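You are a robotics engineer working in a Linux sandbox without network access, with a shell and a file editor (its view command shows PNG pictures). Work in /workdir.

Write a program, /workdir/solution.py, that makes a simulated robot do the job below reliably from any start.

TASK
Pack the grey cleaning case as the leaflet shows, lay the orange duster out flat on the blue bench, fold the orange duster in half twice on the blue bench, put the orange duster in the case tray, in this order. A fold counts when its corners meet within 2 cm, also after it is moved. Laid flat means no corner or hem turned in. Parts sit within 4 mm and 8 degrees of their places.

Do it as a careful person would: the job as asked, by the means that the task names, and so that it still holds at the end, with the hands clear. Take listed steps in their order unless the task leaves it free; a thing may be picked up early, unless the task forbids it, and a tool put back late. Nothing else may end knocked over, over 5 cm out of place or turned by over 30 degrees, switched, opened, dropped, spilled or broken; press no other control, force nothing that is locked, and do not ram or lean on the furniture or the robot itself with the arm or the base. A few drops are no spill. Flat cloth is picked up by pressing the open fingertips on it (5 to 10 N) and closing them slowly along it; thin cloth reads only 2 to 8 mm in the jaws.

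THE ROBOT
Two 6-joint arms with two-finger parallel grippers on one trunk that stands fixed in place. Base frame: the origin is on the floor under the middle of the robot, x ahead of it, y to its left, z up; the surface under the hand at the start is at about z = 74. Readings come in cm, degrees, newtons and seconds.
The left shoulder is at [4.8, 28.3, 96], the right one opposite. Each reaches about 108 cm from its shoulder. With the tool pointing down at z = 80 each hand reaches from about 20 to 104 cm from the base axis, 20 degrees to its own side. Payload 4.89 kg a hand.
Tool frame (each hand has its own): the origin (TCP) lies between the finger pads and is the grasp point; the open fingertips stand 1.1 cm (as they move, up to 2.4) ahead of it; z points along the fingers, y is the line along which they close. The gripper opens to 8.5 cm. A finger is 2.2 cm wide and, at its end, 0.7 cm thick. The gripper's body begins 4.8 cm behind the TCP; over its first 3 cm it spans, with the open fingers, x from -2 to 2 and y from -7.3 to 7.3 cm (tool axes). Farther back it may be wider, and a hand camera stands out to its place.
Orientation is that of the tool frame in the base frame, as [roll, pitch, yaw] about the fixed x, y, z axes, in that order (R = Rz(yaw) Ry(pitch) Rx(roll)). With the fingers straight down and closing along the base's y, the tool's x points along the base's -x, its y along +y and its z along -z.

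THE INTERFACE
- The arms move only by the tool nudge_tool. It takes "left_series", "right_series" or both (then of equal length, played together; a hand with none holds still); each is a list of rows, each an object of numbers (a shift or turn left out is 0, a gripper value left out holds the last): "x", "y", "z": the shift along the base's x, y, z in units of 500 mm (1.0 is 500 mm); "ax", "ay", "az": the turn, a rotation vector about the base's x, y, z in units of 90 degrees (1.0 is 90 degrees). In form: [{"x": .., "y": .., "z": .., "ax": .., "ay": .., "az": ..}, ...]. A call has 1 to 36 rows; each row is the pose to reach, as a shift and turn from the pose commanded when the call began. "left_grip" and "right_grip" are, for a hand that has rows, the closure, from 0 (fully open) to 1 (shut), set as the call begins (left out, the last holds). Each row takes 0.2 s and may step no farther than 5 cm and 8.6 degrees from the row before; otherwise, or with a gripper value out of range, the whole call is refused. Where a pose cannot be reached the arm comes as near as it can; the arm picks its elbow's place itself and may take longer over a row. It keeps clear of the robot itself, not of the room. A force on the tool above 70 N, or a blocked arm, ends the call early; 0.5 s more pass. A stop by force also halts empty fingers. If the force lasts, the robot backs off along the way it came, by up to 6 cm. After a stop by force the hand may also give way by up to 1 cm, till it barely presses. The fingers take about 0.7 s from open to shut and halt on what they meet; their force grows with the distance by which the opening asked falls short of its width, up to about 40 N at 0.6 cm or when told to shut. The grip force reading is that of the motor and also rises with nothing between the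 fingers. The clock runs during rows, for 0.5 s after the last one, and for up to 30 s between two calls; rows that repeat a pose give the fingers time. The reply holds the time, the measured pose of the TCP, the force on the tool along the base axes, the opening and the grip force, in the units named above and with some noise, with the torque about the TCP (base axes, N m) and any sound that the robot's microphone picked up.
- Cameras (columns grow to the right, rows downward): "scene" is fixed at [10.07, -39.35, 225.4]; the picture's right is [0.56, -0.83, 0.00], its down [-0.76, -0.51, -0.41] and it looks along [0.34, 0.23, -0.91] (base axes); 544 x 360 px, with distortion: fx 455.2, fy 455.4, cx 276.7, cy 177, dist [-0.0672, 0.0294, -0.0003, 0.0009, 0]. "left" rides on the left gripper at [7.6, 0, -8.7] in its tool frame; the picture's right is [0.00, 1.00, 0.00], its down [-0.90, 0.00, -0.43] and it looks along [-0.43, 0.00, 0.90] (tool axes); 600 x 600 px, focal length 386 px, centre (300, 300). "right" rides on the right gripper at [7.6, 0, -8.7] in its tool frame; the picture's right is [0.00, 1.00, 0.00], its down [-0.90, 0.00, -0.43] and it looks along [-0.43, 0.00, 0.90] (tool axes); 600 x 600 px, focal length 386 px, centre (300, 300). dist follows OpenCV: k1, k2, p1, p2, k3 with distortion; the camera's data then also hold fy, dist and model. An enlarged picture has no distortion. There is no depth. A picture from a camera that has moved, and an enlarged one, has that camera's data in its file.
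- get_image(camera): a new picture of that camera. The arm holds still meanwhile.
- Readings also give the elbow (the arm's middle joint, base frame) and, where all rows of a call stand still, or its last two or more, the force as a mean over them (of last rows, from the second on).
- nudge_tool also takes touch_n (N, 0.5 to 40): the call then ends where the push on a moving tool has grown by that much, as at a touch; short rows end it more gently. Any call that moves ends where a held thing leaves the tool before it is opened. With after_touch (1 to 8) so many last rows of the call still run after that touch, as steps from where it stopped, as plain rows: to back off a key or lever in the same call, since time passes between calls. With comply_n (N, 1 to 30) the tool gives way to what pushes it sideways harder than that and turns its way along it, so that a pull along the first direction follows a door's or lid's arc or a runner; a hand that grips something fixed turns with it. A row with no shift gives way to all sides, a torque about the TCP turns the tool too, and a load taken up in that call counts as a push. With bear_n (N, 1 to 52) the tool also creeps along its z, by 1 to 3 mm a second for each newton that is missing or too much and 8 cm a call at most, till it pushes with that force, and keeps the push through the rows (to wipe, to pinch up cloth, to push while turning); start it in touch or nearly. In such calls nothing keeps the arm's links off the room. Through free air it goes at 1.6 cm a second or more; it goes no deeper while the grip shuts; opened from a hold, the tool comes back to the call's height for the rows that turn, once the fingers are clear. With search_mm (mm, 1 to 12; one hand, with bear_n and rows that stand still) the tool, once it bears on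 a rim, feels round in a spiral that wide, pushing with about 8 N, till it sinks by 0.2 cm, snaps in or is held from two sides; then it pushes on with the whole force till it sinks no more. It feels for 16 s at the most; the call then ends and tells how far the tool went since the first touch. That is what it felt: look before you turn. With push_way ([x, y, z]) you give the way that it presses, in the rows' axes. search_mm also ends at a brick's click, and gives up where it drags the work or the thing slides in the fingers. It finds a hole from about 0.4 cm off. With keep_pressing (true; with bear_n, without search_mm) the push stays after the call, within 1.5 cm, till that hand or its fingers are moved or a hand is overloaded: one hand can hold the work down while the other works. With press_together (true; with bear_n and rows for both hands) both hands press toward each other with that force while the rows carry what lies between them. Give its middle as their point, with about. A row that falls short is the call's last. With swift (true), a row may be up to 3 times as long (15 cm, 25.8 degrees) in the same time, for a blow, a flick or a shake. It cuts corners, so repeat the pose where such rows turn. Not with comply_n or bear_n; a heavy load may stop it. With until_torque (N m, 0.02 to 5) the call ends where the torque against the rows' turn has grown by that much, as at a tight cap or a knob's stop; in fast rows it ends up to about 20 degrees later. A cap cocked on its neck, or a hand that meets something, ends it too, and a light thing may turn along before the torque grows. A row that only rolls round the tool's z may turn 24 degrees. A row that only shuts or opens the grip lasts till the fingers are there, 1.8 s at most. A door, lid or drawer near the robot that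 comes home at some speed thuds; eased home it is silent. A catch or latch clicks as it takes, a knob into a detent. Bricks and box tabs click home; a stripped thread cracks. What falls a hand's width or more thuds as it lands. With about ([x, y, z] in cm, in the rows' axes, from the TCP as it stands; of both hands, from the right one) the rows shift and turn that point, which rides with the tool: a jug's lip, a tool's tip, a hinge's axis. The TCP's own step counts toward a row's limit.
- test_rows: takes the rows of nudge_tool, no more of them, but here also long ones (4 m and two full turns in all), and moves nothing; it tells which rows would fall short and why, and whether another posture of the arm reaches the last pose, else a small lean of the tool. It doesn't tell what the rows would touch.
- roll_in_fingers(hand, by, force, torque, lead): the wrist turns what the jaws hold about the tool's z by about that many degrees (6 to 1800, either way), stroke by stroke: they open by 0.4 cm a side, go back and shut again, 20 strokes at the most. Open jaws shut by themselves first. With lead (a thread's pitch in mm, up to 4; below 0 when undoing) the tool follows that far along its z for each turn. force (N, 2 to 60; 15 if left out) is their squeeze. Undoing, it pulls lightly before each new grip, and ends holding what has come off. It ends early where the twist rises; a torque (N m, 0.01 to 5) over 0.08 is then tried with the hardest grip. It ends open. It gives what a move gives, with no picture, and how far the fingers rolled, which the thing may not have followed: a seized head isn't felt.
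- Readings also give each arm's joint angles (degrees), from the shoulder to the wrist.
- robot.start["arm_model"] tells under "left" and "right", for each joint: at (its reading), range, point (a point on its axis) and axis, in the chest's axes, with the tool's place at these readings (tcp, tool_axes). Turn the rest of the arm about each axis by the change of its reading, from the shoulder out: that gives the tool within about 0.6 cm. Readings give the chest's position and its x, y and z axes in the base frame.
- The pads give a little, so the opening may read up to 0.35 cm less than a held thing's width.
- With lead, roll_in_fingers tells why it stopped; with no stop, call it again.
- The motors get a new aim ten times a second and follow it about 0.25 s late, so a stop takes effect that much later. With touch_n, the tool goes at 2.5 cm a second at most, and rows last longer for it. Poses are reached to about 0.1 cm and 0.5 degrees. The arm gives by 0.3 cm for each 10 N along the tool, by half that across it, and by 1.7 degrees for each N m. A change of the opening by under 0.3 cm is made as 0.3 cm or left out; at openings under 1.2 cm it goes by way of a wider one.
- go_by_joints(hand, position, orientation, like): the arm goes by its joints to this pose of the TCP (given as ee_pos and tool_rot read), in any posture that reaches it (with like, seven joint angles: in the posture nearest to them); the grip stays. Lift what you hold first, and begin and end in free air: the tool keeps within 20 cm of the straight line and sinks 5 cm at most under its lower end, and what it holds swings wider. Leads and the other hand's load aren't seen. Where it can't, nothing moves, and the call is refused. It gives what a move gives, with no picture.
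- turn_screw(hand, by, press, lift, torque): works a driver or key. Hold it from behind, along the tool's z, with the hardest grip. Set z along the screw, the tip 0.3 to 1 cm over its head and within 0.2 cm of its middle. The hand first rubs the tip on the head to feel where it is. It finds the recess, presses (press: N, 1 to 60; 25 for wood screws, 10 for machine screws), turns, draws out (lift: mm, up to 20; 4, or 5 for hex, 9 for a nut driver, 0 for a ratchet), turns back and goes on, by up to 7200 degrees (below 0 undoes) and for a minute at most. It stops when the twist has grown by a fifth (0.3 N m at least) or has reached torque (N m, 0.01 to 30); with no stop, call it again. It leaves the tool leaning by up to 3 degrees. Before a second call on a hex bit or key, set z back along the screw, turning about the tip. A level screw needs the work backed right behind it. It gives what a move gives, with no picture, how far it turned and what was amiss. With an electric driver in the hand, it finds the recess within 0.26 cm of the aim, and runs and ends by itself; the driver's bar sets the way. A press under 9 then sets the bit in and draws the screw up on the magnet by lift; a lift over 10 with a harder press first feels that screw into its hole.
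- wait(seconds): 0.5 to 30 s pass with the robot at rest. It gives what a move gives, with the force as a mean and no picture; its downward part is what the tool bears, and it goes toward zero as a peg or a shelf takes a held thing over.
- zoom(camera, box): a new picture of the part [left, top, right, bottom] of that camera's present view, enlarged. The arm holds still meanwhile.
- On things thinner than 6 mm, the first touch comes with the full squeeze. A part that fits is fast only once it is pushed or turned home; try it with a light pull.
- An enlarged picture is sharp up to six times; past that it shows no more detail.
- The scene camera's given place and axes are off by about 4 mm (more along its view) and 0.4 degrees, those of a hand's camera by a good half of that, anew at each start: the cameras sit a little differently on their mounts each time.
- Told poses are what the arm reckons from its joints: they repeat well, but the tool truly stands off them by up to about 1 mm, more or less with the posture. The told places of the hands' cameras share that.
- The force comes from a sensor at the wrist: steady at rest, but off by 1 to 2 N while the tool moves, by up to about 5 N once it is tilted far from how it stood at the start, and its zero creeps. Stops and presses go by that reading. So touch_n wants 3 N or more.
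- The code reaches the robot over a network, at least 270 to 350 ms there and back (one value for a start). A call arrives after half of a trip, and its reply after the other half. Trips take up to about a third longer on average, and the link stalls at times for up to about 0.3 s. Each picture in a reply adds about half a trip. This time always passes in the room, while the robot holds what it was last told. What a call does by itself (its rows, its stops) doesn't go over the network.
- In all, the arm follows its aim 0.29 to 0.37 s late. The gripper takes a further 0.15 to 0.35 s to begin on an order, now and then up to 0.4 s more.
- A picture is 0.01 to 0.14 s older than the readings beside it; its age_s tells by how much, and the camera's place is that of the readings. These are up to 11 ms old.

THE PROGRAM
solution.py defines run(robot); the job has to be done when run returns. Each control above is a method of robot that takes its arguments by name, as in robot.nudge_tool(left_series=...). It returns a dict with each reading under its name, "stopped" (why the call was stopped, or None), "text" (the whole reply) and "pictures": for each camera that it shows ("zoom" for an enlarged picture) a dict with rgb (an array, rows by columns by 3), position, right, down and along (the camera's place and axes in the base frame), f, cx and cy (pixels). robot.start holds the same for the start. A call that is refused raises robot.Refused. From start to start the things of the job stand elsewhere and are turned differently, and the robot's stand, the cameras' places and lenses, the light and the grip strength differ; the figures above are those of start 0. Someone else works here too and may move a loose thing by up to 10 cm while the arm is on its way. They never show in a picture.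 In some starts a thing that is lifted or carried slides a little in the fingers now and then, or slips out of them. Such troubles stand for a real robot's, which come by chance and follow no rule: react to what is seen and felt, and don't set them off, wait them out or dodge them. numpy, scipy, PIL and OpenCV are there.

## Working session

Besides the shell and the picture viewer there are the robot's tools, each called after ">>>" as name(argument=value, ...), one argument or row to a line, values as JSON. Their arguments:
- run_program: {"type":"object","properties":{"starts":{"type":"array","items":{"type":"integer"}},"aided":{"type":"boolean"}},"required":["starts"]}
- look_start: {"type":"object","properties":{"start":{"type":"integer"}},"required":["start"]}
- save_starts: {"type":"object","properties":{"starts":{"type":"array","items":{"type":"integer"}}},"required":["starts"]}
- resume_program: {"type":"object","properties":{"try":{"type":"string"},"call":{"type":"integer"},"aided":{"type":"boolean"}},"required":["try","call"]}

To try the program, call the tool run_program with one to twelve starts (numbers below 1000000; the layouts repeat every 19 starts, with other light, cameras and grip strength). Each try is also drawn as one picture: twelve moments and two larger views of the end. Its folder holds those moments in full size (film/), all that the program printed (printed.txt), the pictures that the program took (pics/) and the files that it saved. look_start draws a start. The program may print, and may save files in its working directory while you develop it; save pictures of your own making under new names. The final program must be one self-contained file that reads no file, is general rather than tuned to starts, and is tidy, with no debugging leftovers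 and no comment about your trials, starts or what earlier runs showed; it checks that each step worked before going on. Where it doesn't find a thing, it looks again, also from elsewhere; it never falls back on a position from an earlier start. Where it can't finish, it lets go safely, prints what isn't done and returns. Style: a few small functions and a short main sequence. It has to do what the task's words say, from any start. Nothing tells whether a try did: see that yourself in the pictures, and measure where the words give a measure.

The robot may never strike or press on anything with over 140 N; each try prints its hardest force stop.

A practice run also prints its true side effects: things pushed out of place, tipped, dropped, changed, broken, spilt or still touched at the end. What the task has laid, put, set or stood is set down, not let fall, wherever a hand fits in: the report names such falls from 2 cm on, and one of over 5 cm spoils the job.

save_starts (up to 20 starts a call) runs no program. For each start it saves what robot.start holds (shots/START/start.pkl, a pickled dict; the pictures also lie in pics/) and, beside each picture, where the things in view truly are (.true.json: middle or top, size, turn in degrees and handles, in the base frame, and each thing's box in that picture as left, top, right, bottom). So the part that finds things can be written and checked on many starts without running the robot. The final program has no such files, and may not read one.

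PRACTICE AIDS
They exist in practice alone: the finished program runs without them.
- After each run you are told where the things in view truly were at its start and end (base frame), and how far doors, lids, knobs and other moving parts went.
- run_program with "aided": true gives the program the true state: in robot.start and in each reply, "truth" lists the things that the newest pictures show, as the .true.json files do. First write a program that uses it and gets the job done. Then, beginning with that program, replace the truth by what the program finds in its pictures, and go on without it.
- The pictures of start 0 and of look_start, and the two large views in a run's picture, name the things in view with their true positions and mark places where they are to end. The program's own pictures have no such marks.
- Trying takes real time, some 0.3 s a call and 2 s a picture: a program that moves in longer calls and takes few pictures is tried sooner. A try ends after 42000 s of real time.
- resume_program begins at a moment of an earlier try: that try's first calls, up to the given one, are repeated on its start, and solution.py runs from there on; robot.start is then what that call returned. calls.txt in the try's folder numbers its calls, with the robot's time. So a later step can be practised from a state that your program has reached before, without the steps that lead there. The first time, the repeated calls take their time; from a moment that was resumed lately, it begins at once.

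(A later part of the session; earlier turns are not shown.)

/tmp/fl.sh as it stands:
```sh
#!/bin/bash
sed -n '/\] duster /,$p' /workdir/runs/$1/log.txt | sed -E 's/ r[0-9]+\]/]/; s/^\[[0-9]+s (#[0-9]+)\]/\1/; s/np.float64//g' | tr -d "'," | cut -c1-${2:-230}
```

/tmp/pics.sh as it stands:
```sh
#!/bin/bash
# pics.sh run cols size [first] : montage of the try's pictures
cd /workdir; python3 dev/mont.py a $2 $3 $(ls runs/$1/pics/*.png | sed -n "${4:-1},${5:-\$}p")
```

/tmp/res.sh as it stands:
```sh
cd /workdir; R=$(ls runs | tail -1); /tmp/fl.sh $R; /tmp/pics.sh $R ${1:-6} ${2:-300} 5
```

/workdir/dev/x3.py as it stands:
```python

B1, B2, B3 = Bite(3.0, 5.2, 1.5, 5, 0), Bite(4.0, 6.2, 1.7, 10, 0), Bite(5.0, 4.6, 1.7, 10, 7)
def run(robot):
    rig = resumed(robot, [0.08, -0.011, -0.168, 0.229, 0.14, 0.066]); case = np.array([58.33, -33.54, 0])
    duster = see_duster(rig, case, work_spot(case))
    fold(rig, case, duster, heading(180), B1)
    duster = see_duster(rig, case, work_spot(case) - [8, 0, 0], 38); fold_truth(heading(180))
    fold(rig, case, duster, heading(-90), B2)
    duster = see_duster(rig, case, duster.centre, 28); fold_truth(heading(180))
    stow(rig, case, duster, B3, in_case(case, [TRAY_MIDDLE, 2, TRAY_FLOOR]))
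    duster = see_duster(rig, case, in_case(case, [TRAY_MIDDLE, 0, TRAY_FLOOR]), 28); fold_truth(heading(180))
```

```bash
/tmp/res.sh 4 400
```

```text
#4 duster 837 sides [28.2 27.9 27.8 28.6] [40.1 39.4] (open 0.98 z [0.1 1.4 0.5 0.3] 1.4)
#11 pinched {left: ([47.1 25.0] 0.24 30.5 True) right: ([47.2 -0.7] 0.24 30.8 True)}
#12 lifted 25.4 [0.24 0.24]
#13 taut 26.9 [(0.24 -1.6) (0.24 2.6)] 29.3
#18 lower 4.4 4.6 29.2 [[0.4 0.2 0.1] [7.8 -0.4 5.1]] [[9.0 -0.4 4.8]]
#19 held [(0.24 [[-4.6 1.7 -0.7] [-2.9 1.5 -0.2]]) (0.24 [[-2.9 -1.0 -0.5] [-6.3 -0.8 -0.7]])]
#26 duster 402 sides [28.  13.  30.3 13.9] [31.8 32.4] (open 0.47 z [0.3 0.1 0.1 0.8] 3.0)
#26   MISS [([-1.7 -0.0 0.2] 1.7) ([0.6 0.8 0.7] 1.2)] top 77.0
#30 pinched {left: ([45.3 4.0] 0.39 30.7 False) right: ([55.1 2.5] 0.36 31.0 False)}
#31 lifted 9.5 [0.36 0.36]
#36 lower 2.7 3.7 13.6 [[10.1 -0.3 6.3] [10.9 0.7 4.0]] [[-0.4 13.0 0.8]]
#37 held [(0.33 [[-1.3 0.7 -0.3] [-1.6 1.1 -0.5] [-5.8 0.4 -0.0] [-5.0 1.2 -0.7]]) (0.33 [[-2.0 10.2 -0.3] [-2.3 10.6 -0.5] [-6.5 9.9 0.0] [-5.7 10.7 -0.7]])]
#42 duster 208 sides [15.5 12.5 14.6 12.6] [19.8 19.4] (open 0.24 z [1.0 0.4 0.4 0.1] 3.2)
#42   MISS [([0.4 0.2 0.6] 0.7) ([-2.0 -0.0 0.6] 2.1) ([2.4 0.2 0.0] 2.4) ([-1.1 0.8 0.9] 1.6) ([-1.5 0.6 0.3] 1.6) ([0.9 0.8 0.3] 1.2)] top 77.2
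#48 pinched {left: ([44.2 17.9] 0.27 29.6 True) right: ([45.4 7.3] 0.24 30.8 True)}
#49 lifted 10.2 [0.27 0.24] [[-0.2 0.7 2.4] [-0.1 0.4 0.7]]
#51 held [(0.27 [[-0.3 0.7 2.3] [-0.2 0.4 0.6]]) (0.24 [[-0.3 10.8 2.3] [-0.2 10.5 0.6]])]
#57 duster 268 sides [12.1 20.4 14.8 14.5] [25.8 17. ] (open 0.29 z [1.3 0.5 0.8 0.1] 5.8)
#57   MISS [([-0.1 0.9 0.8] 1.2) ([0.5 -0.2 0.7] 0.9)] top 79.8
```

View /workdir/view/a.png

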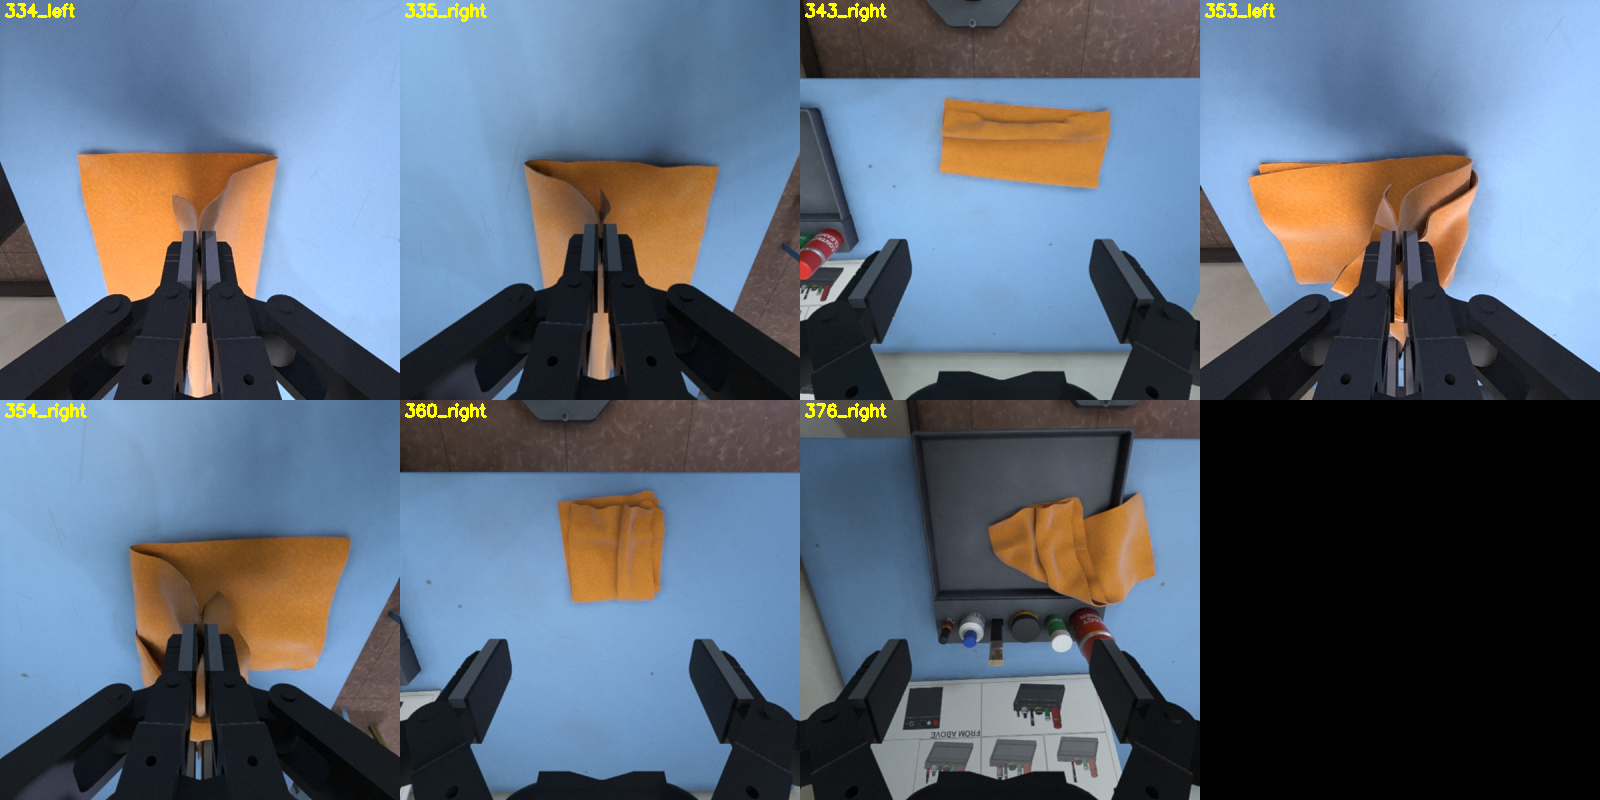

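```bash
cd /workdir/dev; wc -l p*.py devlog.py x3.py; cat p0_core.py
```

```text
  293 p0_core.py
  364 p1_see.py
  362 p2_pack.py
  284 p3_cloth.py
   75 p4_fold.py
   65 devlog.py
   11 x3.py
 1454 total
"""Pack the cleaning case, lay the duster flat, fold it twice and put it in the case's tray.

Lengths are in cm and angles in degrees, in the robot's base frame. A tool pose is a pair
(position, Rotation).
"""
from collections import namedtuple
from copy import deepcopy
from itertools import permutations, product

import cv2
import numpy as np
from scipy.ndimage import distance_transform_edt, gaussian_filter1d, map_coordinates, maximum_filter
from scipy.optimize import least_squares
from scipy.spatial.transform import Rotation

BENCH_Z = 74.0
UP = np.array([0.0, 0.0, 1.0])
HANDS = ("left", "right")
SIDE = {"left": 1, "right": -1}
OTHER = {"left": "right", "right": "left"}
OPEN = 8.5
ROW_TIME = 0.2


class Failed(Exception):
    """A step did not work and cannot be put right."""


# ---------------------------------------------------------------- geometry

def turn(axis, degrees):
    return Rotation.from_euler(axis, degrees, degrees=True)


DOWN = turn("y", 180)


def tool(yaw=0.0, tilt=0.0, roll=0.0):
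    """Fingers down, closing across `yaw`; `tilt` points them along yaw, `roll` to its left."""
    return turn("z", yaw) * turn("y", -tilt) * turn("x", roll) * DOWN


def tool_angles(hand, rotation):
    """The yaw, tilt and roll of a tool rotation, the yaw within the range of this hand's wrist."""
    yaw, pitch, roll = (rotation * DOWN.inv()).as_euler("ZYX", degrees=True)
    return np.array([wrap(yaw + 25 * SIDE[hand]) - 25 * SIDE[hand], -pitch, roll])


def at(point, z):
    return np.array([point[0], point[1], z], float)


def heading(degrees):
    return np.array([np.cos(np.radians(degrees)), np.sin(np.radians(degrees)), 0.0])


def bearing(vector):
    return float(np.degrees(np.arctan2(vector[1], vector[0])))


def wrap(degrees, period=360):
    return (degrees + period / 2) % period - period / 2


def norm(vectors):
    return np.linalg.norm(vectors, axis=-1)


def unit(vector):
    return vector / max(norm(vector), 1e-9)


def swing(start, end):
    """The shortest rotation that takes one direction to another."""
    return Rotation.align_vectors([end], [start])[0]


def ring(count):
    angles = np.arange(count) * 2 * np.pi / count
    return np.stack([np.cos(angles), np.sin(angles), 0 * angles], axis=1)


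def tip_length(gap):
    """How far the fingertips stand ahead of the TCP at this opening."""
    return float(np.interp(gap, [0, 2, 4, 6, OPEN], [2.4, 2.4, 2.25, 1.9, 1.1]))


def climb(score, start, steps, halvings):
    """Pattern search for the maximum of `score`; returns the value and the place."""
    place, steps = np.array(start, float), np.array(steps, float)
    best = score(place)
    for _ in range(halvings):
        for _ in range(12):
            trials = [place + sign * move for move in np.diag(steps) if move.any() for sign in (1, -1)]
            values = [score(trial) for trial in trials]
            if max(values) <= best:
                break
            best, place = max(values), trials[int(np.argmax(values))]
        steps /= 2
    return best, place


def reaches(hand, position, rotation):
    """Whether the pose lies well inside the arm's reach and its wrist's range."""
    finger, side = rotation.apply(UP), SIDE[hand]
    wrist = position - 24.2 * finger - [6.0, 42.0 * side, 96.0]
    distance = norm(wrist[:2])
    if distance < 24:
        return False
    shoulder = bearing(wrist) + side * np.degrees(np.arcsin(12.7 / distance))
    across = heading(shoulder + 90)
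    forearm_end = wrist - 10 * unit(np.cross(finger, across))
    stretch = np.hypot(forearm_end @ heading(shoulder), forearm_end[2])
    twist = bearing(rotation.apply([0, 1, 0])) - 90
    return 16 < stretch < 79.5 and abs(wrap(twist - shoulder)) < 170 and abs(finger @ across) < 0.94


# ---------------------------------------------------------------- pictures

UNSEEN, BENCH, RED, GREEN, YELLOW, WHITE, BLUE, DARK, BROWN, ORANGE, GREY = range(11)


def log_colours(rgb):
    """Warmth (red over blue), greenness and lightness of each pixel, as logarithms."""
    red, green, blue = np.log(cv2.GaussianBlur(rgb.astype(np.float32), (0, 0), 0.9) + 4).transpose(2, 0, 1)
    return red - blue, green - (red + blue) / 2, (red + green + blue) / 3


def bench_tint(rgb):
    """Warmth and greenness of the blue bench as this camera shows it."""
    warm, green, light = log_colours(rgb)
    blue = (warm < -0.15) & (abs(green) < 0.1) & (light > np.median(light))
    return np.median(warm[blue]), np.median(green[blue])


class View:
    """A hand camera's picture, placed in the base frame and sorted into colours."""

    def __init__(self, picture, tint, mount, hand_hulls):
        self.picture = picture
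        self.focal, self.centre = picture["f"], np.array([picture["cx"], picture["cy"]]) - 0.5
        self.grey = cv2.GaussianBlur(picture["rgb"].astype(np.float32).mean(axis=2), (0, 0), 0.8)
        self.remount(mount)
        self.colours = self.sort_colours(tint)
        for hull in hand_hulls:
            self.fill(self.colours, hull, UNSEEN)

    def remount(self, mount):
        """Correct the told camera by a shift and a turn in its own axes."""
        told = np.array([self.picture[name] for name in ("right", "down", "along")])
        self.position = self.picture["position"] + mount[:3] @ told
        self.axes = Rotation.from_rotvec(mount[3:], degrees=True).as_matrix() @ told

    def sort_colours(self, tint):
        warm, green, light = log_colours(self.picture["rgb"])
        warm, green = warm - tint[0], green - tint[1]
        like_bench = (abs(warm) < 0.16) & (abs(green) < 0.06)
        lit = like_bench & (light > 4.2)
        light -= np.median(light[lit]) if lit.mean() > 0.02 else 5.0
        rules = [
            (like_bench & (light > -0.85), BENCH),
            ((green > 0.09) & (warm < 0.35), GREEN),
            ((green < -0.09) & (warm < 0.05) & (light > -1.2), BLUE),
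            ((green < -0.22) & (warm > 0.25), RED),
            ((warm > 0.85) & (green > -0.11) & (warm / 2 - green > 0.48), ORANGE),
            ((warm > 0.55) & (green > 0.0), YELLOW),
            ((warm > 0.5) & (green < -0.07) & (light < -0.3), BROWN),
            (light > -0.25, WHITE),
        ]
        return np.select(*zip(*rules), DARK).astype(np.uint8)

    def pixels(self, points):
        local = (np.asarray(points, float) - self.position) @ self.axes.T
        return self.centre + self.focal * local[..., :2] / np.maximum(local[..., 2:], 0.5)

    def rays(self, pixels):
        flat = (np.asarray(pixels, float) - self.centre) / self.focal
        return np.concatenate([flat, np.ones_like(flat[..., :1])], axis=-1) @ self.axes

    def on_level(self, pixels, z):
        """Where the pixels' rays meet the level plane at height z."""
        rays = self.rays(pixels)
        return self.position + rays * (z - self.position[2]) / np.minimum(rays[..., 2:], -1e-3)

    def ground(self, z):
        """Where each pixel's ray meets the level plane at height z."""
        return self.on_level(np.moveaxis(np.indices(self.colours.shape)[::-1], 0, -1), z)

    def sample(self, image, points, order=0):
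        """The image's values at these points of the room; 0 outside the picture."""
        pixels = self.pixels(points)
        return map_coordinates(image, [pixels[..., 1], pixels[..., 0]], order=order)

    def fill(self, image, points, value, origin=(0, 0)):
        """Paint the outline of a convex body into an image."""
        corners = np.clip((self.pixels(points) - origin) * 16, -1e5, 1e5)
        cv2.fillConvexPoly(image, cv2.convexHull(np.round(corners).astype(np.int32)), int(value), shift=4)


# ---------------------------------------------------------------- arms

class Rig:
    """Both arms and their cameras."""

    def __init__(self, robot):
        self.robot, self.state = robot, robot.start
        self.tint = {hand: bench_tint(robot.start["pictures"][hand]["rgb"]) for hand in HANDS}
        self.mount = {hand: np.zeros(6) for hand in HANDS}
        self.held = {}

    def position(self, hand):
        return np.array(self.state[f"{hand}_ee_pos"])

    def rotation(self, hand):
        return Rotation.from_euler("xyz", self.state[f"{hand}_tool_rot"], degrees=True)

    def pose(self, hand):
        return self.position(hand), self.rotation(hand)

    def gap(self, hand):
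        return self.state[f"{hand}_finger_gap"]

    def play(self, paths, gaps=None, **options):
        """Run through one pose a row for each hand; returns why it was stopped, if it was."""
        options.update({f"{hand}_grip": float(np.clip(1 - gap / OPEN, 0, 1)) for hand, gap in (gaps or {}).items()})
        for first in range(0, max(map(len, paths.values())), 36):
            for hand, path in paths.items():
                position, rotation = self.pose(hand)
                rows = [[*(p - position) / 50, *(r * rotation.inv()).as_rotvec(degrees=True) / 90]
                        for p, r in path[first:first + 36]]
                options[f"{hand}_series"] = [dict(zip(("x", "y", "z", "ax", "ay", "az"), map(float, row)))
                                             for row in rows]
            self.state = self.robot.nudge_tool(**options)
            if self.state["stopped"]:
                break
        return self.state["stopped"]

    def move(self, routes, speed=22.0, settle=0, **options):
        """Take each hand through its list of poses, in step, starting and ending gently."""
        keys = {hand: np.array([[*p, *tool_angles(hand, r)] for p, r in [self.pose(hand), *route]])
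                for hand, route in routes.items()}
        legs = np.diff(list(keys.values()), axis=1)
        rows = np.maximum(norm(legs[..., :3]) / speed, norm(legs[..., 3:]) / 36).max(axis=0) / ROW_TIME
        times = []
        for leg, count in enumerate(rows):
            ease_in = [0.4] if leg == 0 and count > 1 else []
            ease_out = [0.6, 0.25] if leg == len(rows) - 1 and count > 1 else []
            steps = np.array(ease_in + [1.0] * max(int(np.ceil(count - sum(ease_in + ease_out))), 1) + ease_out)
            times += list(leg + np.cumsum(steps) / steps.sum())
        times += [len(rows)] * settle
        paths = {}
        for hand, key in keys.items():
            values = np.stack([np.interp(times, range(len(key)), column) for column in key.T], axis=1)
            paths[hand] = [(value[:3], tool(*value[3:])) for value in values]
        return self.play(paths, **options)

    def go(self, hand, *poses, gap=None, **options):
        return self.move({hand: poses}, gaps=None if gap is None else {hand: gap}, **options)

    def shift(self, hand, offset, **options):
        return self.go(hand, (self.position(hand) + offset, self.rotation(hand)), **options)

    def grip(self, gaps, rows=1, **options):
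        return self.play({hand: [self.pose(hand)] * rows for hand in gaps}, gaps, **options)

    def hulls(self, hand):
        """Convex bodies that cover the gripper, to mask it in pictures."""
        position, rotation = self.pose(hand)
        half, tip = self.gap(hand) / 2, tip_length(self.gap(hand))
        bodies = [product((-2.5, 2.5), (-4.2, 4.2), (-7.8, -4.6))]
        for side in (1, -1):
            bodies.append(product((-1.3, 1.3), (side * (half - 0.2), side * (half + 1.1)), (tip + 0.2, tip - 4)))
            bodies.append([*product((-2.1, 2.1), (side * (half - 0.2), side * (half + 3.2)), (tip - 3.7,)),
                           *product((-2.1, 2.1), (side * 0.5, side * 7.5), (-6.5,))])
        return [position + rotation.apply(list(body)) for body in bodies]

    def look(self, hand, box=None):
        if box is None:
            picture = self.robot.get_image(camera=hand)["pictures"][hand]
        else:
            picture = self.robot.zoom(camera=hand, box=box)["pictures"]["zoom"]
        return View(picture, self.tint[hand], self.mount[hand], self.hulls(hand))

    def look_at(self, hand, points, margin=25):
        """An enlarged picture that holds these points."""
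        position, rotation = self.pose(hand)
        local = rotation.inv().apply(np.reshape(points, (-1, 3)) - position) - [7.6, 0, -8.7]
        local = local @ np.array([[0, 1, 0], [-0.902, 0, -0.431], [-0.431, 0, 0.902]]).T
        pixels = 300 + self.robot.start["pictures"][hand]["f"] * local[:, :2] / local[:, 2:]
        half = float(np.clip(np.ptp(pixels, axis=0).max() / 2 + margin, 60, 300))
        middle = np.clip((pixels.min(axis=0) + pixels.max(axis=0)) / 2, half, 600 - half)
        return self.look(hand, [int(value) for value in (*(middle - half), *(middle + half))])
```

```bash
cd /workdir/dev; cat p3_cloth.py
```

```text
# ---------------------------------------------------------------- seeing the duster

DUSTER_SIDE = 29.1
# outline: points 0.25 cm apart, anticlockwise; corners: those of its four-sided hull, anticlockwise.
Duster = namedtuple("Duster", "outline centre area corners")
# A corner of the outline, the direction into the cloth from it, and its angle.
Tip = namedtuple("Tip", "point inward angle index")


def work_spot(case):
    """The middle of the clear part of the bench that both hands reach."""
    return at([case[0] + 1, max(case[1] + 47, 10)], BENCH_Z)


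def front_edge(case):
    """The point of the bench's front edge before the work spot."""
    return work_spot(case) - [18.2, 0, 0]


def trace(view, z):
    """The duster as it shows on the level z, and whether all of it is in view; None if it does not show."""
    mask = largest(cv2.morphologyEx((view.colours == ORANGE).astype(np.uint8), cv2.MORPH_OPEN, np.ones((3, 3))))
    if mask.sum() < 1500:
        return None, False
    contour = max(cv2.findContours(mask.astype(np.uint8), cv2.RETR_EXTERNAL, cv2.CHAIN_APPROX_NONE)[0], key=len)
    points = gaussian_filter1d(view.on_level(contour[:, 0], z), 1.0, axis=0, mode="wrap")
    area = cv2.contourArea(points[:, :2].astype(np.float32), oriented=True)
    points = points[::int(np.sign(area))]
    along = np.cumsum(norm(points - np.roll(points, 1, axis=0)))
    outline = np.stack([np.interp(np.arange(0, along[-1], 0.25), along, column) for column in points.T], axis=1)
    middle_xy, _, yaw = cv2.minAreaRect(outline[:, :2].astype(np.float32))
    corners = np.array([outline[np.argmax(outline @ heading(yaw + 45 + 90 * k))] for k in range(4)])
    hidden = np.pad(view.colours == UNSEEN, 1, constant_values=True).astype(np.uint8)
    whole = not (cv2.dilate(hidden, np.ones((7, 7)))[1:-1, 1:-1] & mask).any()
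    return Duster(outline, at(middle_xy, z), abs(area), corners), whole


def look_down(rig, case, spot, height):
    """A picture of the bench around the spot, taken by the right hand if it reaches."""
    poses = {hand: (at(spot + [-0.11 * height, 0.1 * height * SIDE[hand], 0], BENCH_Z + height), tool()) for hand in HANDS}
    hand = "right" if reaches("right", *poses["right"]) else "left"
    rig.move({hand: [poses[hand]], OTHER[hand]: [parked(OTHER[hand], case)]}, gaps=dict.fromkeys(HANDS, OPEN), settle=1)
    return rig.look(hand)


def see_duster(rig, case, spot, height=47):
    """Look for the duster at the spot, then all over the bench."""
    withdraw(rig)
    for spot in [spot] + [at(case[:2] + offset, BENCH_Z) for offset in ((0, 45), (10, 70), (-3, 5), (20, 40))]:
        for _ in range(3):
            duster, whole = trace(look_down(rig, case, spot, height), BENCH_Z + 0.2)
            if duster is None or whole:
                break
            spot, height = duster.centre, 47
        if duster:
            log("duster", round(duster.area), "sides", np.round(sides(duster), 1), np.round(norm(duster.corners[:2] - duster.corners[2:]), 1), brief_truth())
            return duster
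    raise Failed("the duster is not in sight")


def sides(duster):
    return norm(np.roll(duster.corners, -1, axis=0) - duster.corners)


def tips(duster):
    """The outline's corners."""
    ahead, behind = (np.roll(duster.outline, shift, axis=0) - duster.outline for shift in (-14, 14))
    angles = np.degrees(np.arctan2(np.cross(ahead, behind)[:, 2], np.sum(ahead * behind, axis=1))) % 360
    sharpest = (angles == -maximum_filter(-angles, 21, mode="wrap")) & (angles < 140)
    return [Tip(duster.outline[i], unit(ahead[i] + behind[i]), angles[i], i) for i in np.flatnonzero(sharpest)]


def lies_flat(duster):
    """Whether the outline is the whole square."""
    diagonals = norm(duster.corners[:2] - duster.corners[2:])
    return (sides(duster).min() > DUSTER_SIDE - 1.3 and diagonals.min() > DUSTER_SIDE * 2 ** 0.5 - 2.0
            and duster.area > 0.93 * DUSTER_SIDE ** 2)


# ---------------------------------------------------------------- handling the duster

PINCH_GAP = 4.0
PINCH_INSET = 4.0


def tips_at(hand, point, rotation, gap=0.0):
    """The tool pose that has the fingertips at the point, leaning outward if that is needed to reach it."""
    axis = unit(np.cross(point - [6, 42 * SIDE[hand], 0], UP))
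    for lean in range(0, 41, 5):
        leaning = Rotation.from_rotvec(lean * axis, degrees=True) * rotation
        position = point - leaning.apply([0, 0, tip_length(gap)])
        if reaches(hand, position, leaning):
            return position, leaning
    return point - rotation.apply([0, 0, tip_length(gap)]), rotation


def closing_along(direction, prefer):
    """The yaw, nearest the preferred one, at which the fingers close along this direction."""
    return prefer + wrap(bearing(direction) - 90 - prefer, 180)


def fingertips(rig, hand):
    return rig.position(hand) + rig.rotation(hand).apply([0, 0, tip_length(rig.gap(hand))])


def holds_cloth(rig, hand):
    return 0.04 < rig.gap(hand) < 3


def press(rig, hands, force):
    """Bear down with the fingertips until each hand feels about this force."""
    for _ in range(4):
        rig.play({hand: [rig.pose(hand)] * 4 for hand in hands}, bear_n=force)
        if all(rig.state[f"{hand}_force"][2] > force - 2.5 for hand in hands):
            return


def pinch(rig, case, grips, gap=PINCH_GAP):
    """Press each hand's open fingertips on the cloth at its (spot, rotation) and close them."""
    inward = {hand: unit(np.mean([other for other, _ in grips.values()], axis=0) - spot) for hand, (spot, _) in grips.items()}
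    routes = {hand: [(spot + height * UP - aside * inward[hand] - rotation.apply([0, 0, tip_length(gap)]), rotation)
                     for height, aside in ((22, 6), (9, 0), (1, 0))] for hand, (spot, rotation) in grips.items()}
    rig.move({hand: routes.get(hand, [parked(hand, case)] * 3) for hand in HANDS}, gaps=dict.fromkeys(grips, gap), settle=1)
    if any(norm(rig.position(hand) - routes[hand][-1][0]) > 1.5 for hand in grips):
        raise Failed("the hands do not get to the duster")
    press(rig, grips, 8)
    give = {hand: gap / 2 * abs(way @ rig.rotation(hand).apply([0, 1, 0])) * way for hand, way in inward.items()}
    rig.play({hand: [(rig.position(hand) + give[hand], rig.rotation(hand))] * 3 for hand in grips}, dict.fromkeys(grips, 0), bear_n=8)
    weak = [hand for hand in grips if rig.state[f"{hand}_gripper_force"] < 20]
    if weak:
        rig.grip({hand: rig.gap(hand) + 0.35 for hand in weak})
        rig.grip(dict.fromkeys(weak, 0))
    log("pinched", {h: (np.round(s[:2], 1).tolist(), rig.gap(h), rig.state[h + "_gripper_force"], h in weak) for h, (s, y) in grips.items()})
    if not all(holds_cloth(rig, hand) for hand in grips):
        raise Failed("the fingers did not pick up the duster")


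def carry_cloth(rig, routes, **options):
    """Take the fingertips through these (point, rotation), and check that they still hold the cloth."""
    stopped = rig.move({hand: [tips_at(hand, *step) for step in route] for hand, route in routes.items()}, **options)
    if not all(holds_cloth(rig, hand) for hand in routes) or stopped and "touch_n" not in options:
        raise Failed("the duster slipped out of the fingers")


def tilted(rotation, toward, degrees):
    """The tool's rotation with its fingers swung toward this level direction."""
    return Rotation.from_rotvec(degrees * np.cross(toward, UP), degrees=True) * rotation


class Hem:
    """An edge of the duster that both hands have just pinched; `line` is the bearing from the right hand to the left."""

    def __init__(self, rig):
        left, right = (fingertips(rig, hand) for hand in HANDS)
        self.rig, self.middle, self.width, self.line = rig, (left + right) / 2, norm(left - right), bearing(left - right)
        self.line = 90 + wrap(self.line - 90)
        self.rotations = {hand: turn("z", -self.line) * rig.rotation(hand) for hand in HANDS}

    def carry(self, points, lines=None, tilts=0, **options):
        """Take the edge's middle through these points; `tilts` point the fingers toward the robot."""
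        steps = list(zip(points, *(np.broadcast_to(values, len(points)) for values in (self.line if lines is None else lines, tilts))))
        carry_cloth(self.rig, {hand: [(point + SIDE[hand] * self.width / 2 * heading(line),
                                       tilted(turn("z", line) * rotation, heading(line + 90), tilt)) for point, line, tilt in steps]
                               for hand, rotation in self.rotations.items()}, **options)
        self.middle, self.line = steps[-1][:2]

    def lift(self, top):
        """Lift the edge to this point, turning it square to the robot on the way."""
        shares = np.linspace(0.2, 1, 5)
        self.carry(self.middle + np.outer(shares, top - self.middle) + np.outer(1 - shares, 6 * UP),
                   np.linspace(self.line, 90, len(shares)))

    def draw_taut(self, slack):
        self.width = DUSTER_SIDE - 1
        self.carry([self.middle], touch_n=3)
        self.width = norm(fingertips(self.rig, "left") - fingertips(self.rig, "right")) - slack
        log("taut", round(self.width + slack, 1), [(self.rig.gap(h), self.rig.state[h + "_force"][1]) for h in HANDS], corner_span())

    def draw_over(self, edge, hang):
        """Let the duster hang before the bench's edge and draw it up over it, which smooths it."""
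        self.carry([edge + [-5, 0, hang + 2], edge + [-5, 0, 4]], settle=1)
        self.carry([edge + [hang + 3, 0, 2.5]], speed=12)


def let_go(rig, hands, gap=PINCH_GAP):
    rig.grip(dict.fromkeys(hands, gap), rows=2)
    rig.move({hand: [(rig.position(hand) + 10 * UP, rig.rotation(hand))] for hand in hands})


def put_cloth_down(rig, case):
    """After a failed step: lower what a hand still holds onto the bench, and let go."""
    for hand in HANDS:
        if holds_cloth(rig, hand) and rig.position(hand)[2] > BENCH_Z + 7:
            spot = work_spot(case) + [0, 13 * SIDE[hand], 0]
            rig.go(hand, (at(spot, rig.position(hand)[2]), rig.rotation(hand)), (at(spot, BENCH_Z + 5), rig.rotation(hand)))
    rig.grip(dict.fromkeys(HANDS, PINCH_GAP), rows=2)
    withdraw(rig)


def lay_route(end, way, hang, drag):
    """Fingertip points that sweep a cloth hanging this far onto the bench and draw it along the way to the end."""
    steps = ((hang + drag + 3, hang + 2), (hang + drag - 2, hang - 3), (0, 2.8), (0, 0.7))
    return [end - way * back + UP * height for back, height in steps]


def draw_out(rig, case, duster):
    """Hang the duster from one of its tips and lay it out along the bench."""
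    for tip in sorted(tips(duster), key=lambda tip: 0.08 * max(tip.angle, 90) - norm(tip.point - duster.centre)):
        way = heading(-90 * np.sign(tip.inward[1]))
        change, spot = wrap(bearing(way) - bearing(-tip.inward)), tip.point + PINCH_INSET * tip.inward
        hand = next((hand for hand in (nearer_hand(spot - [0, 3, 0]), "left", "right")
                     if reaches(hand, spot + 3 * UP, tool())), None)
        if hand:
            break
    else:
        raise Failed("the duster is out of reach")
    yaw = closing_along(tip.inward, -change / 2)
    pinch(rig, case, {hand: (spot, tool(yaw))})
    route = lay_route(work_spot(case) + 15 * way, way, 36, 10)
    route = [((spot + duster.centre) / 2 + 22 * UP, tool(yaw))] + [(point, tool(yaw + change)) for point in route]
    carry_cloth(rig, {hand: route})
    let_go(rig, [hand])


def edge_merit(duster, first, second):
    """How much the outline from one tip on to another looks like a whole hem of the duster."""
    between = np.roll(duster.outline, -first.index, axis=0)[:(second.index - first.index) % len(duster.outline)]
    chord = second.point - first.point
    bulge = abs(np.cross(unit(chord), between - first.point)[:, 2]).mean()
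    span = norm(chord) - DUSTER_SIDE
    return -max(-0.5 * span, 3 * (span - 0.8)) - bulge - 0.08 * (abs(first.angle - 90) + abs(second.angle - 90))


def choose_hem(duster, held):
    """The two tips, left one first, that most look like the ends of a hem; or None. The hem last `held` counts less."""
    options = []
    for first, second in permutations(tips(duster), 2):
        pair = sorted((first, second), key=lambda tip: -tip.point[1])
        outward = unit(np.cross(second.point - first.point, UP))
        if norm(first.point - second.point) > 19 and all(reaches(hand, tip.point + 2 * UP, tool()) for hand, tip in zip(HANDS, pair)):
            options.append((edge_merit(duster, first, second) - 1.5 * outward @ held, pair, outward))
    merit, pair, outward = max(options, key=lambda option: option[0], default=(-99, None, None))
    log("hem", round(merit, 1), pair and [(np.round(t.point[:2], 1).tolist(), round(t.angle)) for t in pair])
    return (pair, outward) if merit > -9 else None


def spread(rig, case, pair, outward):
    """Hang the duster from two tips, draw it taut and lay it out; returns the way it was laid."""
    way = heading(0 if outward[0] > 0 else 180)
    change, hang = wrap(bearing(way) - bearing(outward)), DUSTER_SIDE - 3.5
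    pinch(rig, case, {hand: (tip.point + PINCH_INSET * tip.inward, tool(closing_along(tip.inward, -30 * SIDE[hand] - change / 2)))
                      for hand, tip in zip(HANDS, pair)})
    hem = Hem(rig)
    hem.width = min(hem.width, DUSTER_SIDE - 7)
    route = lay_route(work_spot(case) + 12.5 * way, way, hang, 7)
    hem.lift(route[0] if way[0] < 0 else work_spot(case) + [-10, 0, hang + 4])
    hem.draw_taut(0.4)
    if way[0] > 0:
        hem.draw_over(front_edge(case), hang + 1)
    hem.carry(route[1:] if way[0] < 0 else route[-1:], speed=18)
    let_go(rig, HANDS)
    return way


def lay_flat(rig, case, spot):
    """Spread the duster until it lies flat; returns it."""
    held, spreads = np.zeros(3), 0
    for _ in range(24):
        duster = see_duster(rig, case, spot)
        if lies_flat(duster):
            return duster
        hem = choose_hem(duster, held) if duster.area > 0.36 * DUSTER_SIDE ** 2 and spreads < 4 else None
        try:
            if hem:
                held, spreads = spread(rig, case, *hem), spreads + 1
            else:
                held, spreads = np.zeros(3), 0
                draw_out(rig, case, duster)
        except Failed as failure:
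            log("FAILED:", failure)
            put_cloth_down(rig, case)
        spot = work_spot(case)
    raise Failed("the duster does not lie flat")
```

```bash
cd /workdir/dev; cat p4_fold.py; cat x3.py; cat devlog.py; cat mk.sh; cat /tmp/res.sh /tmp/fl.sh /tmp/pics.sh
```

```text
# ---------------------------------------------------------------- folding

# How an edge is pinched: the fingers' opening, how far in from the edge and from the side, and the hands' lean.
Bite = namedtuple("Bite", "gap depth side lean tilt")
OPT = dict(slack=0.5, tip=30, force=4, open=1.0, land=0.0, extra=0.0)


def corner_toward(points, outward, sideways):
    """Where the two edges of the cloth that face these ways meet."""
    near = points[norm(points - points[np.argmax(points @ (outward + sideways))]) < 3.5]
    return at((near @ outward).max() * outward + (near @ sideways).max() * sideways, BENCH_Z)


def take_edge(rig, case, duster, toward, bite):
    """Pinch both ends of the edge that faces this way; returns it and its outward direction."""
    first, second = duster.corners[np.argsort(-duster.corners @ toward)[:2]]
    across = unit(first - second) * np.sign((first - second) @ heading(135))
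    outward = np.cross(across, UP) * np.sign(np.cross(across, UP) @ toward)
    grips = {}
    for hand in HANDS:
        sideways = SIDE[hand] * across
        spot = corner_toward(duster.outline, outward, sideways) - (bite.depth - bite.gap / 2) * outward - bite.side * sideways
        grips[hand] = spot + 0.3 * UP, tilted(tool(bearing(-sideways), bite.lean), -outward, bite.tilt)
    pinch(rig, case, grips, bite.gap)
    return Hem(rig), outward


def lower_corner(rig, hand, level):
    """The corner of the duster's lower half below this hand."""
    view = rig.look(hand)
    rows, columns = np.nonzero(largest(cv2.morphologyEx((view.colours == ORANGE).astype(np.uint8), cv2.MORPH_OPEN, np.ones((3, 3)))))
    return corner_toward(view.on_level(np.stack([columns, rows], axis=1), level), heading(180), heading(90 * SIDE[hand]))


def lay_edge(rig, hem, end, line, bite):
    """Lay the held edge down; the opening fingers, pressed on it, draw the pinched ridge out."""
    hem.carry([end + [0.5, 0, 3.3], end + 1.1 * UP, end + 0.8 * UP], line, [OPT["tip"], OPT["tip"], 0], speed=8, settle=1)
    log("held", [(rig.gap(h), corners_from(fingertips(rig, h))) for h in HANDS])
    press(rig, HANDS, OPT["force"])
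    gap = bite.gap + OPT["open"]
    rig.play({hand: [(rig.position(hand) + share * (gap / 2 + OPT["extra"]) * heading(line + 90), rig.rotation(hand)) for share in (0.4, 0.8, 1, 1)]
              for hand in HANDS}, dict.fromkeys(HANDS, gap), bear_n=OPT["force"])
    rig.move({hand: [(rig.position(hand) + offset, rig.rotation(hand)) for offset in (8 * UP, [0, 8 * SIDE[hand], 20])] for hand in HANDS})


def fold(rig, case, duster, toward, bite):
    """Hang the duster from the edge that faces this way, draw it onto the bench and lay the held half back over it."""
    hem, outward = take_edge(rig, case, duster, toward, bite)
    hang, edge, wide = DUSTER_SIDE - bite.depth, front_edge(case), hem.width > DUSTER_SIDE / 2
    hem.lift(at(hem.middle - 0.4 * hang * outward, BENCH_Z + hang + 2))
    log("lifted", round(hem.width, 1), [rig.gap(h) for h in HANDS])
    if wide:
        hem.draw_taut(OPT["slack"])
    hem.draw_over(edge, hang)
    reach = (hang - bite.depth) / 2
    hem.carry([edge + [3 + bite.depth + reach * (1 + np.cos(angle)), 0, 0.8 * reach * np.sin(angle) + 1]
               for angle in np.radians([35, 60, 90, 115])], speed=12, settle=1)
    left, right = (lower_corner(rig, hand, BENCH_Z + (0.2 if wide else 0.5)) for hand in HANDS)
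    log("lower", np.round(left[0] - edge[0], 1), np.round(right[0] - edge[0], 1), round(norm(left - right), 1), corners_from(left)[:2], corners_from(right)[:1])
    line = bearing(left - right)
    centre = (left + right) / 2 if wide else left - (hem.width / 2 + bite.side) * heading(line)
    lay_edge(rig, hem, centre + (bite.depth + OPT["land"]) * heading(line - 90), line, bite)


def stow(rig, case, duster, bite, middle):
    """Take the folded duster by its open edge and lay it in the tray."""
    hem, outward = take_edge(rig, case, duster, heading(180), bite)
    hang = DUSTER_SIDE / 2 - bite.depth
    hem.lift(hem.middle + [hang / 2, 0, hang + 7])
    log("lifted", round(hem.width, 1), [rig.gap(h) for h in HANDS], corners_from(fingertips(rig, "left")))
    end = middle + [bite.depth - DUSTER_SIDE / 4, 0, 0]
    hem.carry([end + [hang + 2, 0, height] for height in (hang + 7, hang - 1)], speed=18)
    lay_edge(rig, hem, end, 90, bite)

B1, B2, B3 = Bite(3.0, 5.2, 1.5, 5, 0), Bite(4.0, 6.2, 1.7, 10, 0), Bite(5.0, 4.6, 1.7, 10, 7)
def run(robot):
    rig = resumed(robot, [0.08, -0.011, -0.168, 0.229, 0.14, 0.066]); case = np.array([58.33, -33.54, 0])
    duster = see_duster(rig, case, work_spot(case))
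    fold(rig, case, duster, heading(180), B1)
    duster = see_duster(rig, case, work_spot(case) - [8, 0, 0], 38); fold_truth(heading(180))
    fold(rig, case, duster, heading(-90), B2)
    duster = see_duster(rig, case, duster.centre, 28); fold_truth(heading(180))
    stow(rig, case, duster, B3, in_case(case, [TRAY_MIDDLE, 2, TRAY_FLOOR]))
    duster = see_duster(rig, case, in_case(case, [TRAY_MIDDLE, 0, TRAY_FLOOR]), 28); fold_truth(heading(180))

# ---- development only
import time as _time, json as _json
np.set_printoptions(suppress=True, linewidth=200)
_LOG = {"robot": None, "clock": 0, "truth": {}, "t0": _time.time(), "n": 0, "file": None}
def log(*a):
    if _LOG["file"] is None: _LOG["file"] = open("log.txt", "w")
    print(f"[{_LOG['clock']:.0f}s #{_LOG['n']} r{_time.time()-_LOG['t0']:.0f}]", *a, file=_LOG["file"], flush=True)
def truth(name): return _LOG["truth"].get(name)
class Spy:
    def __init__(s, robot):
        s._r = robot; s.start = robot.start; s.Refused = robot.Refused; s._note(robot.start)
    def _note(s, r):
        _LOG["clock"] = r.get("clock", _LOG["clock"])
        for t in r.get("truth", []): _LOG["truth"][t["name"]] = t
        if r.get("truth"):
            with open("truth.jsonl", "a") as f: f.write(_json.dumps([_LOG["n"], r["truth"]]) + "\n")
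        if r.get("stopped") and "as much as was asked" not in r["stopped"]: log("STOP", r["stopped"].split(";")[0][:200])
        if "text" in r and _LOG["n"]:
            with open("texts.txt", "a") as f: f.write(f"#{_LOG['n']} " + r["text"] + "\n")
        return r
    def __getattr__(s, name):
        f = getattr(s._r, name)
        def call(**kw):
            _LOG["n"] += 1
            return s._note(f(**kw))
        return call

def cloth_truth():
    t = truth("orange duster")
    if t:
        c = np.array(t["own_corners"])
        log("  true", c.tolist(), "open", t["lies_open"], "top", t["top_z"], "sides", np.round(norm(c - np.roll(c, 1, 0)), 1), np.round(norm(c[:2] - c[2:]), 1))
        return c

def resumed(robot, mount=None):
    spy = Spy(robot)
    start = dict(robot.start)
    start["pictures"] = {h: spy.get_image(camera=h)["pictures"][h] for h in HANDS}
    spy.start = start
    rig = Rig(spy)
    if mount is not None: rig.mount["right"] = np.array(mount)
    return rig

def fold_truth(way):
    """true corner mismatches as (along way, across, up)"""
    t = truth("orange duster")
    if not t: return
    c = np.array(t["own_corners"]); R = np.array([way, np.cross(UP, way), UP])
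    pairs = [(i, j) for i in range(4) for j in range(i) if norm(c[i] - c[j]) < 8]
    log("  MISS", [(np.round(R @ (c[i] - c[j]) * np.sign(c[i][2] - c[j][2] + 1e-6), 1).tolist(), round(float(norm(c[i] - c[j])), 1)) for i, j in pairs], "top", t["top_z"])

def brief_truth():
    t = truth("orange duster")
    return t and ("open", t["lies_open"], "z", [round(c[2] - 74, 1) for c in t["own_corners"]], round(t["top_z"] - 74, 1))

def corner_span():
    t = truth("orange duster")
    if not t: return
    c = np.array(t["own_corners"]); c = c[np.argsort(-c[:, 2])]
    return round(float(norm(c[0] - c[1])), 1)

def corners_from(point):
    t = truth("orange duster")
    return t and [np.round(c - point, 1).tolist() for c in np.array(t["own_corners"]) if norm(c - point) < 14]
#!/bin/bash
cd /workdir/dev; cat p0_core.py p1_see.py p2_pack.py p3_cloth.py p4_fold.py devlog.py "$@" > ../solution.py; python3 -m py_compile ../solution.py && wc -l ../solution.py
cd /workdir; R=$(ls runs | tail -1); /tmp/fl.sh $R; /tmp/pics.sh $R ${1:-6} ${2:-300} 5
#!/bin/bash
sed -n '/\] duster /,$p' /workdir/runs/$1/log.txt | sed -E 's/ r[0-9]+\]/]/; s/^\[[0-9]+s (#[0-9]+)\]/\1/; s/np.float64//g' | tr -d "'," | cut -c1-${2:-230}
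#!/bin/bash
# pics.sh run cols size [first] : montage of the try's pictures
cd /workdir; python3 dev/mont.py a $2 $3 $(ls runs/$1/pics/*.png | sed -n "${4:-1},${5:-\$}p")
```

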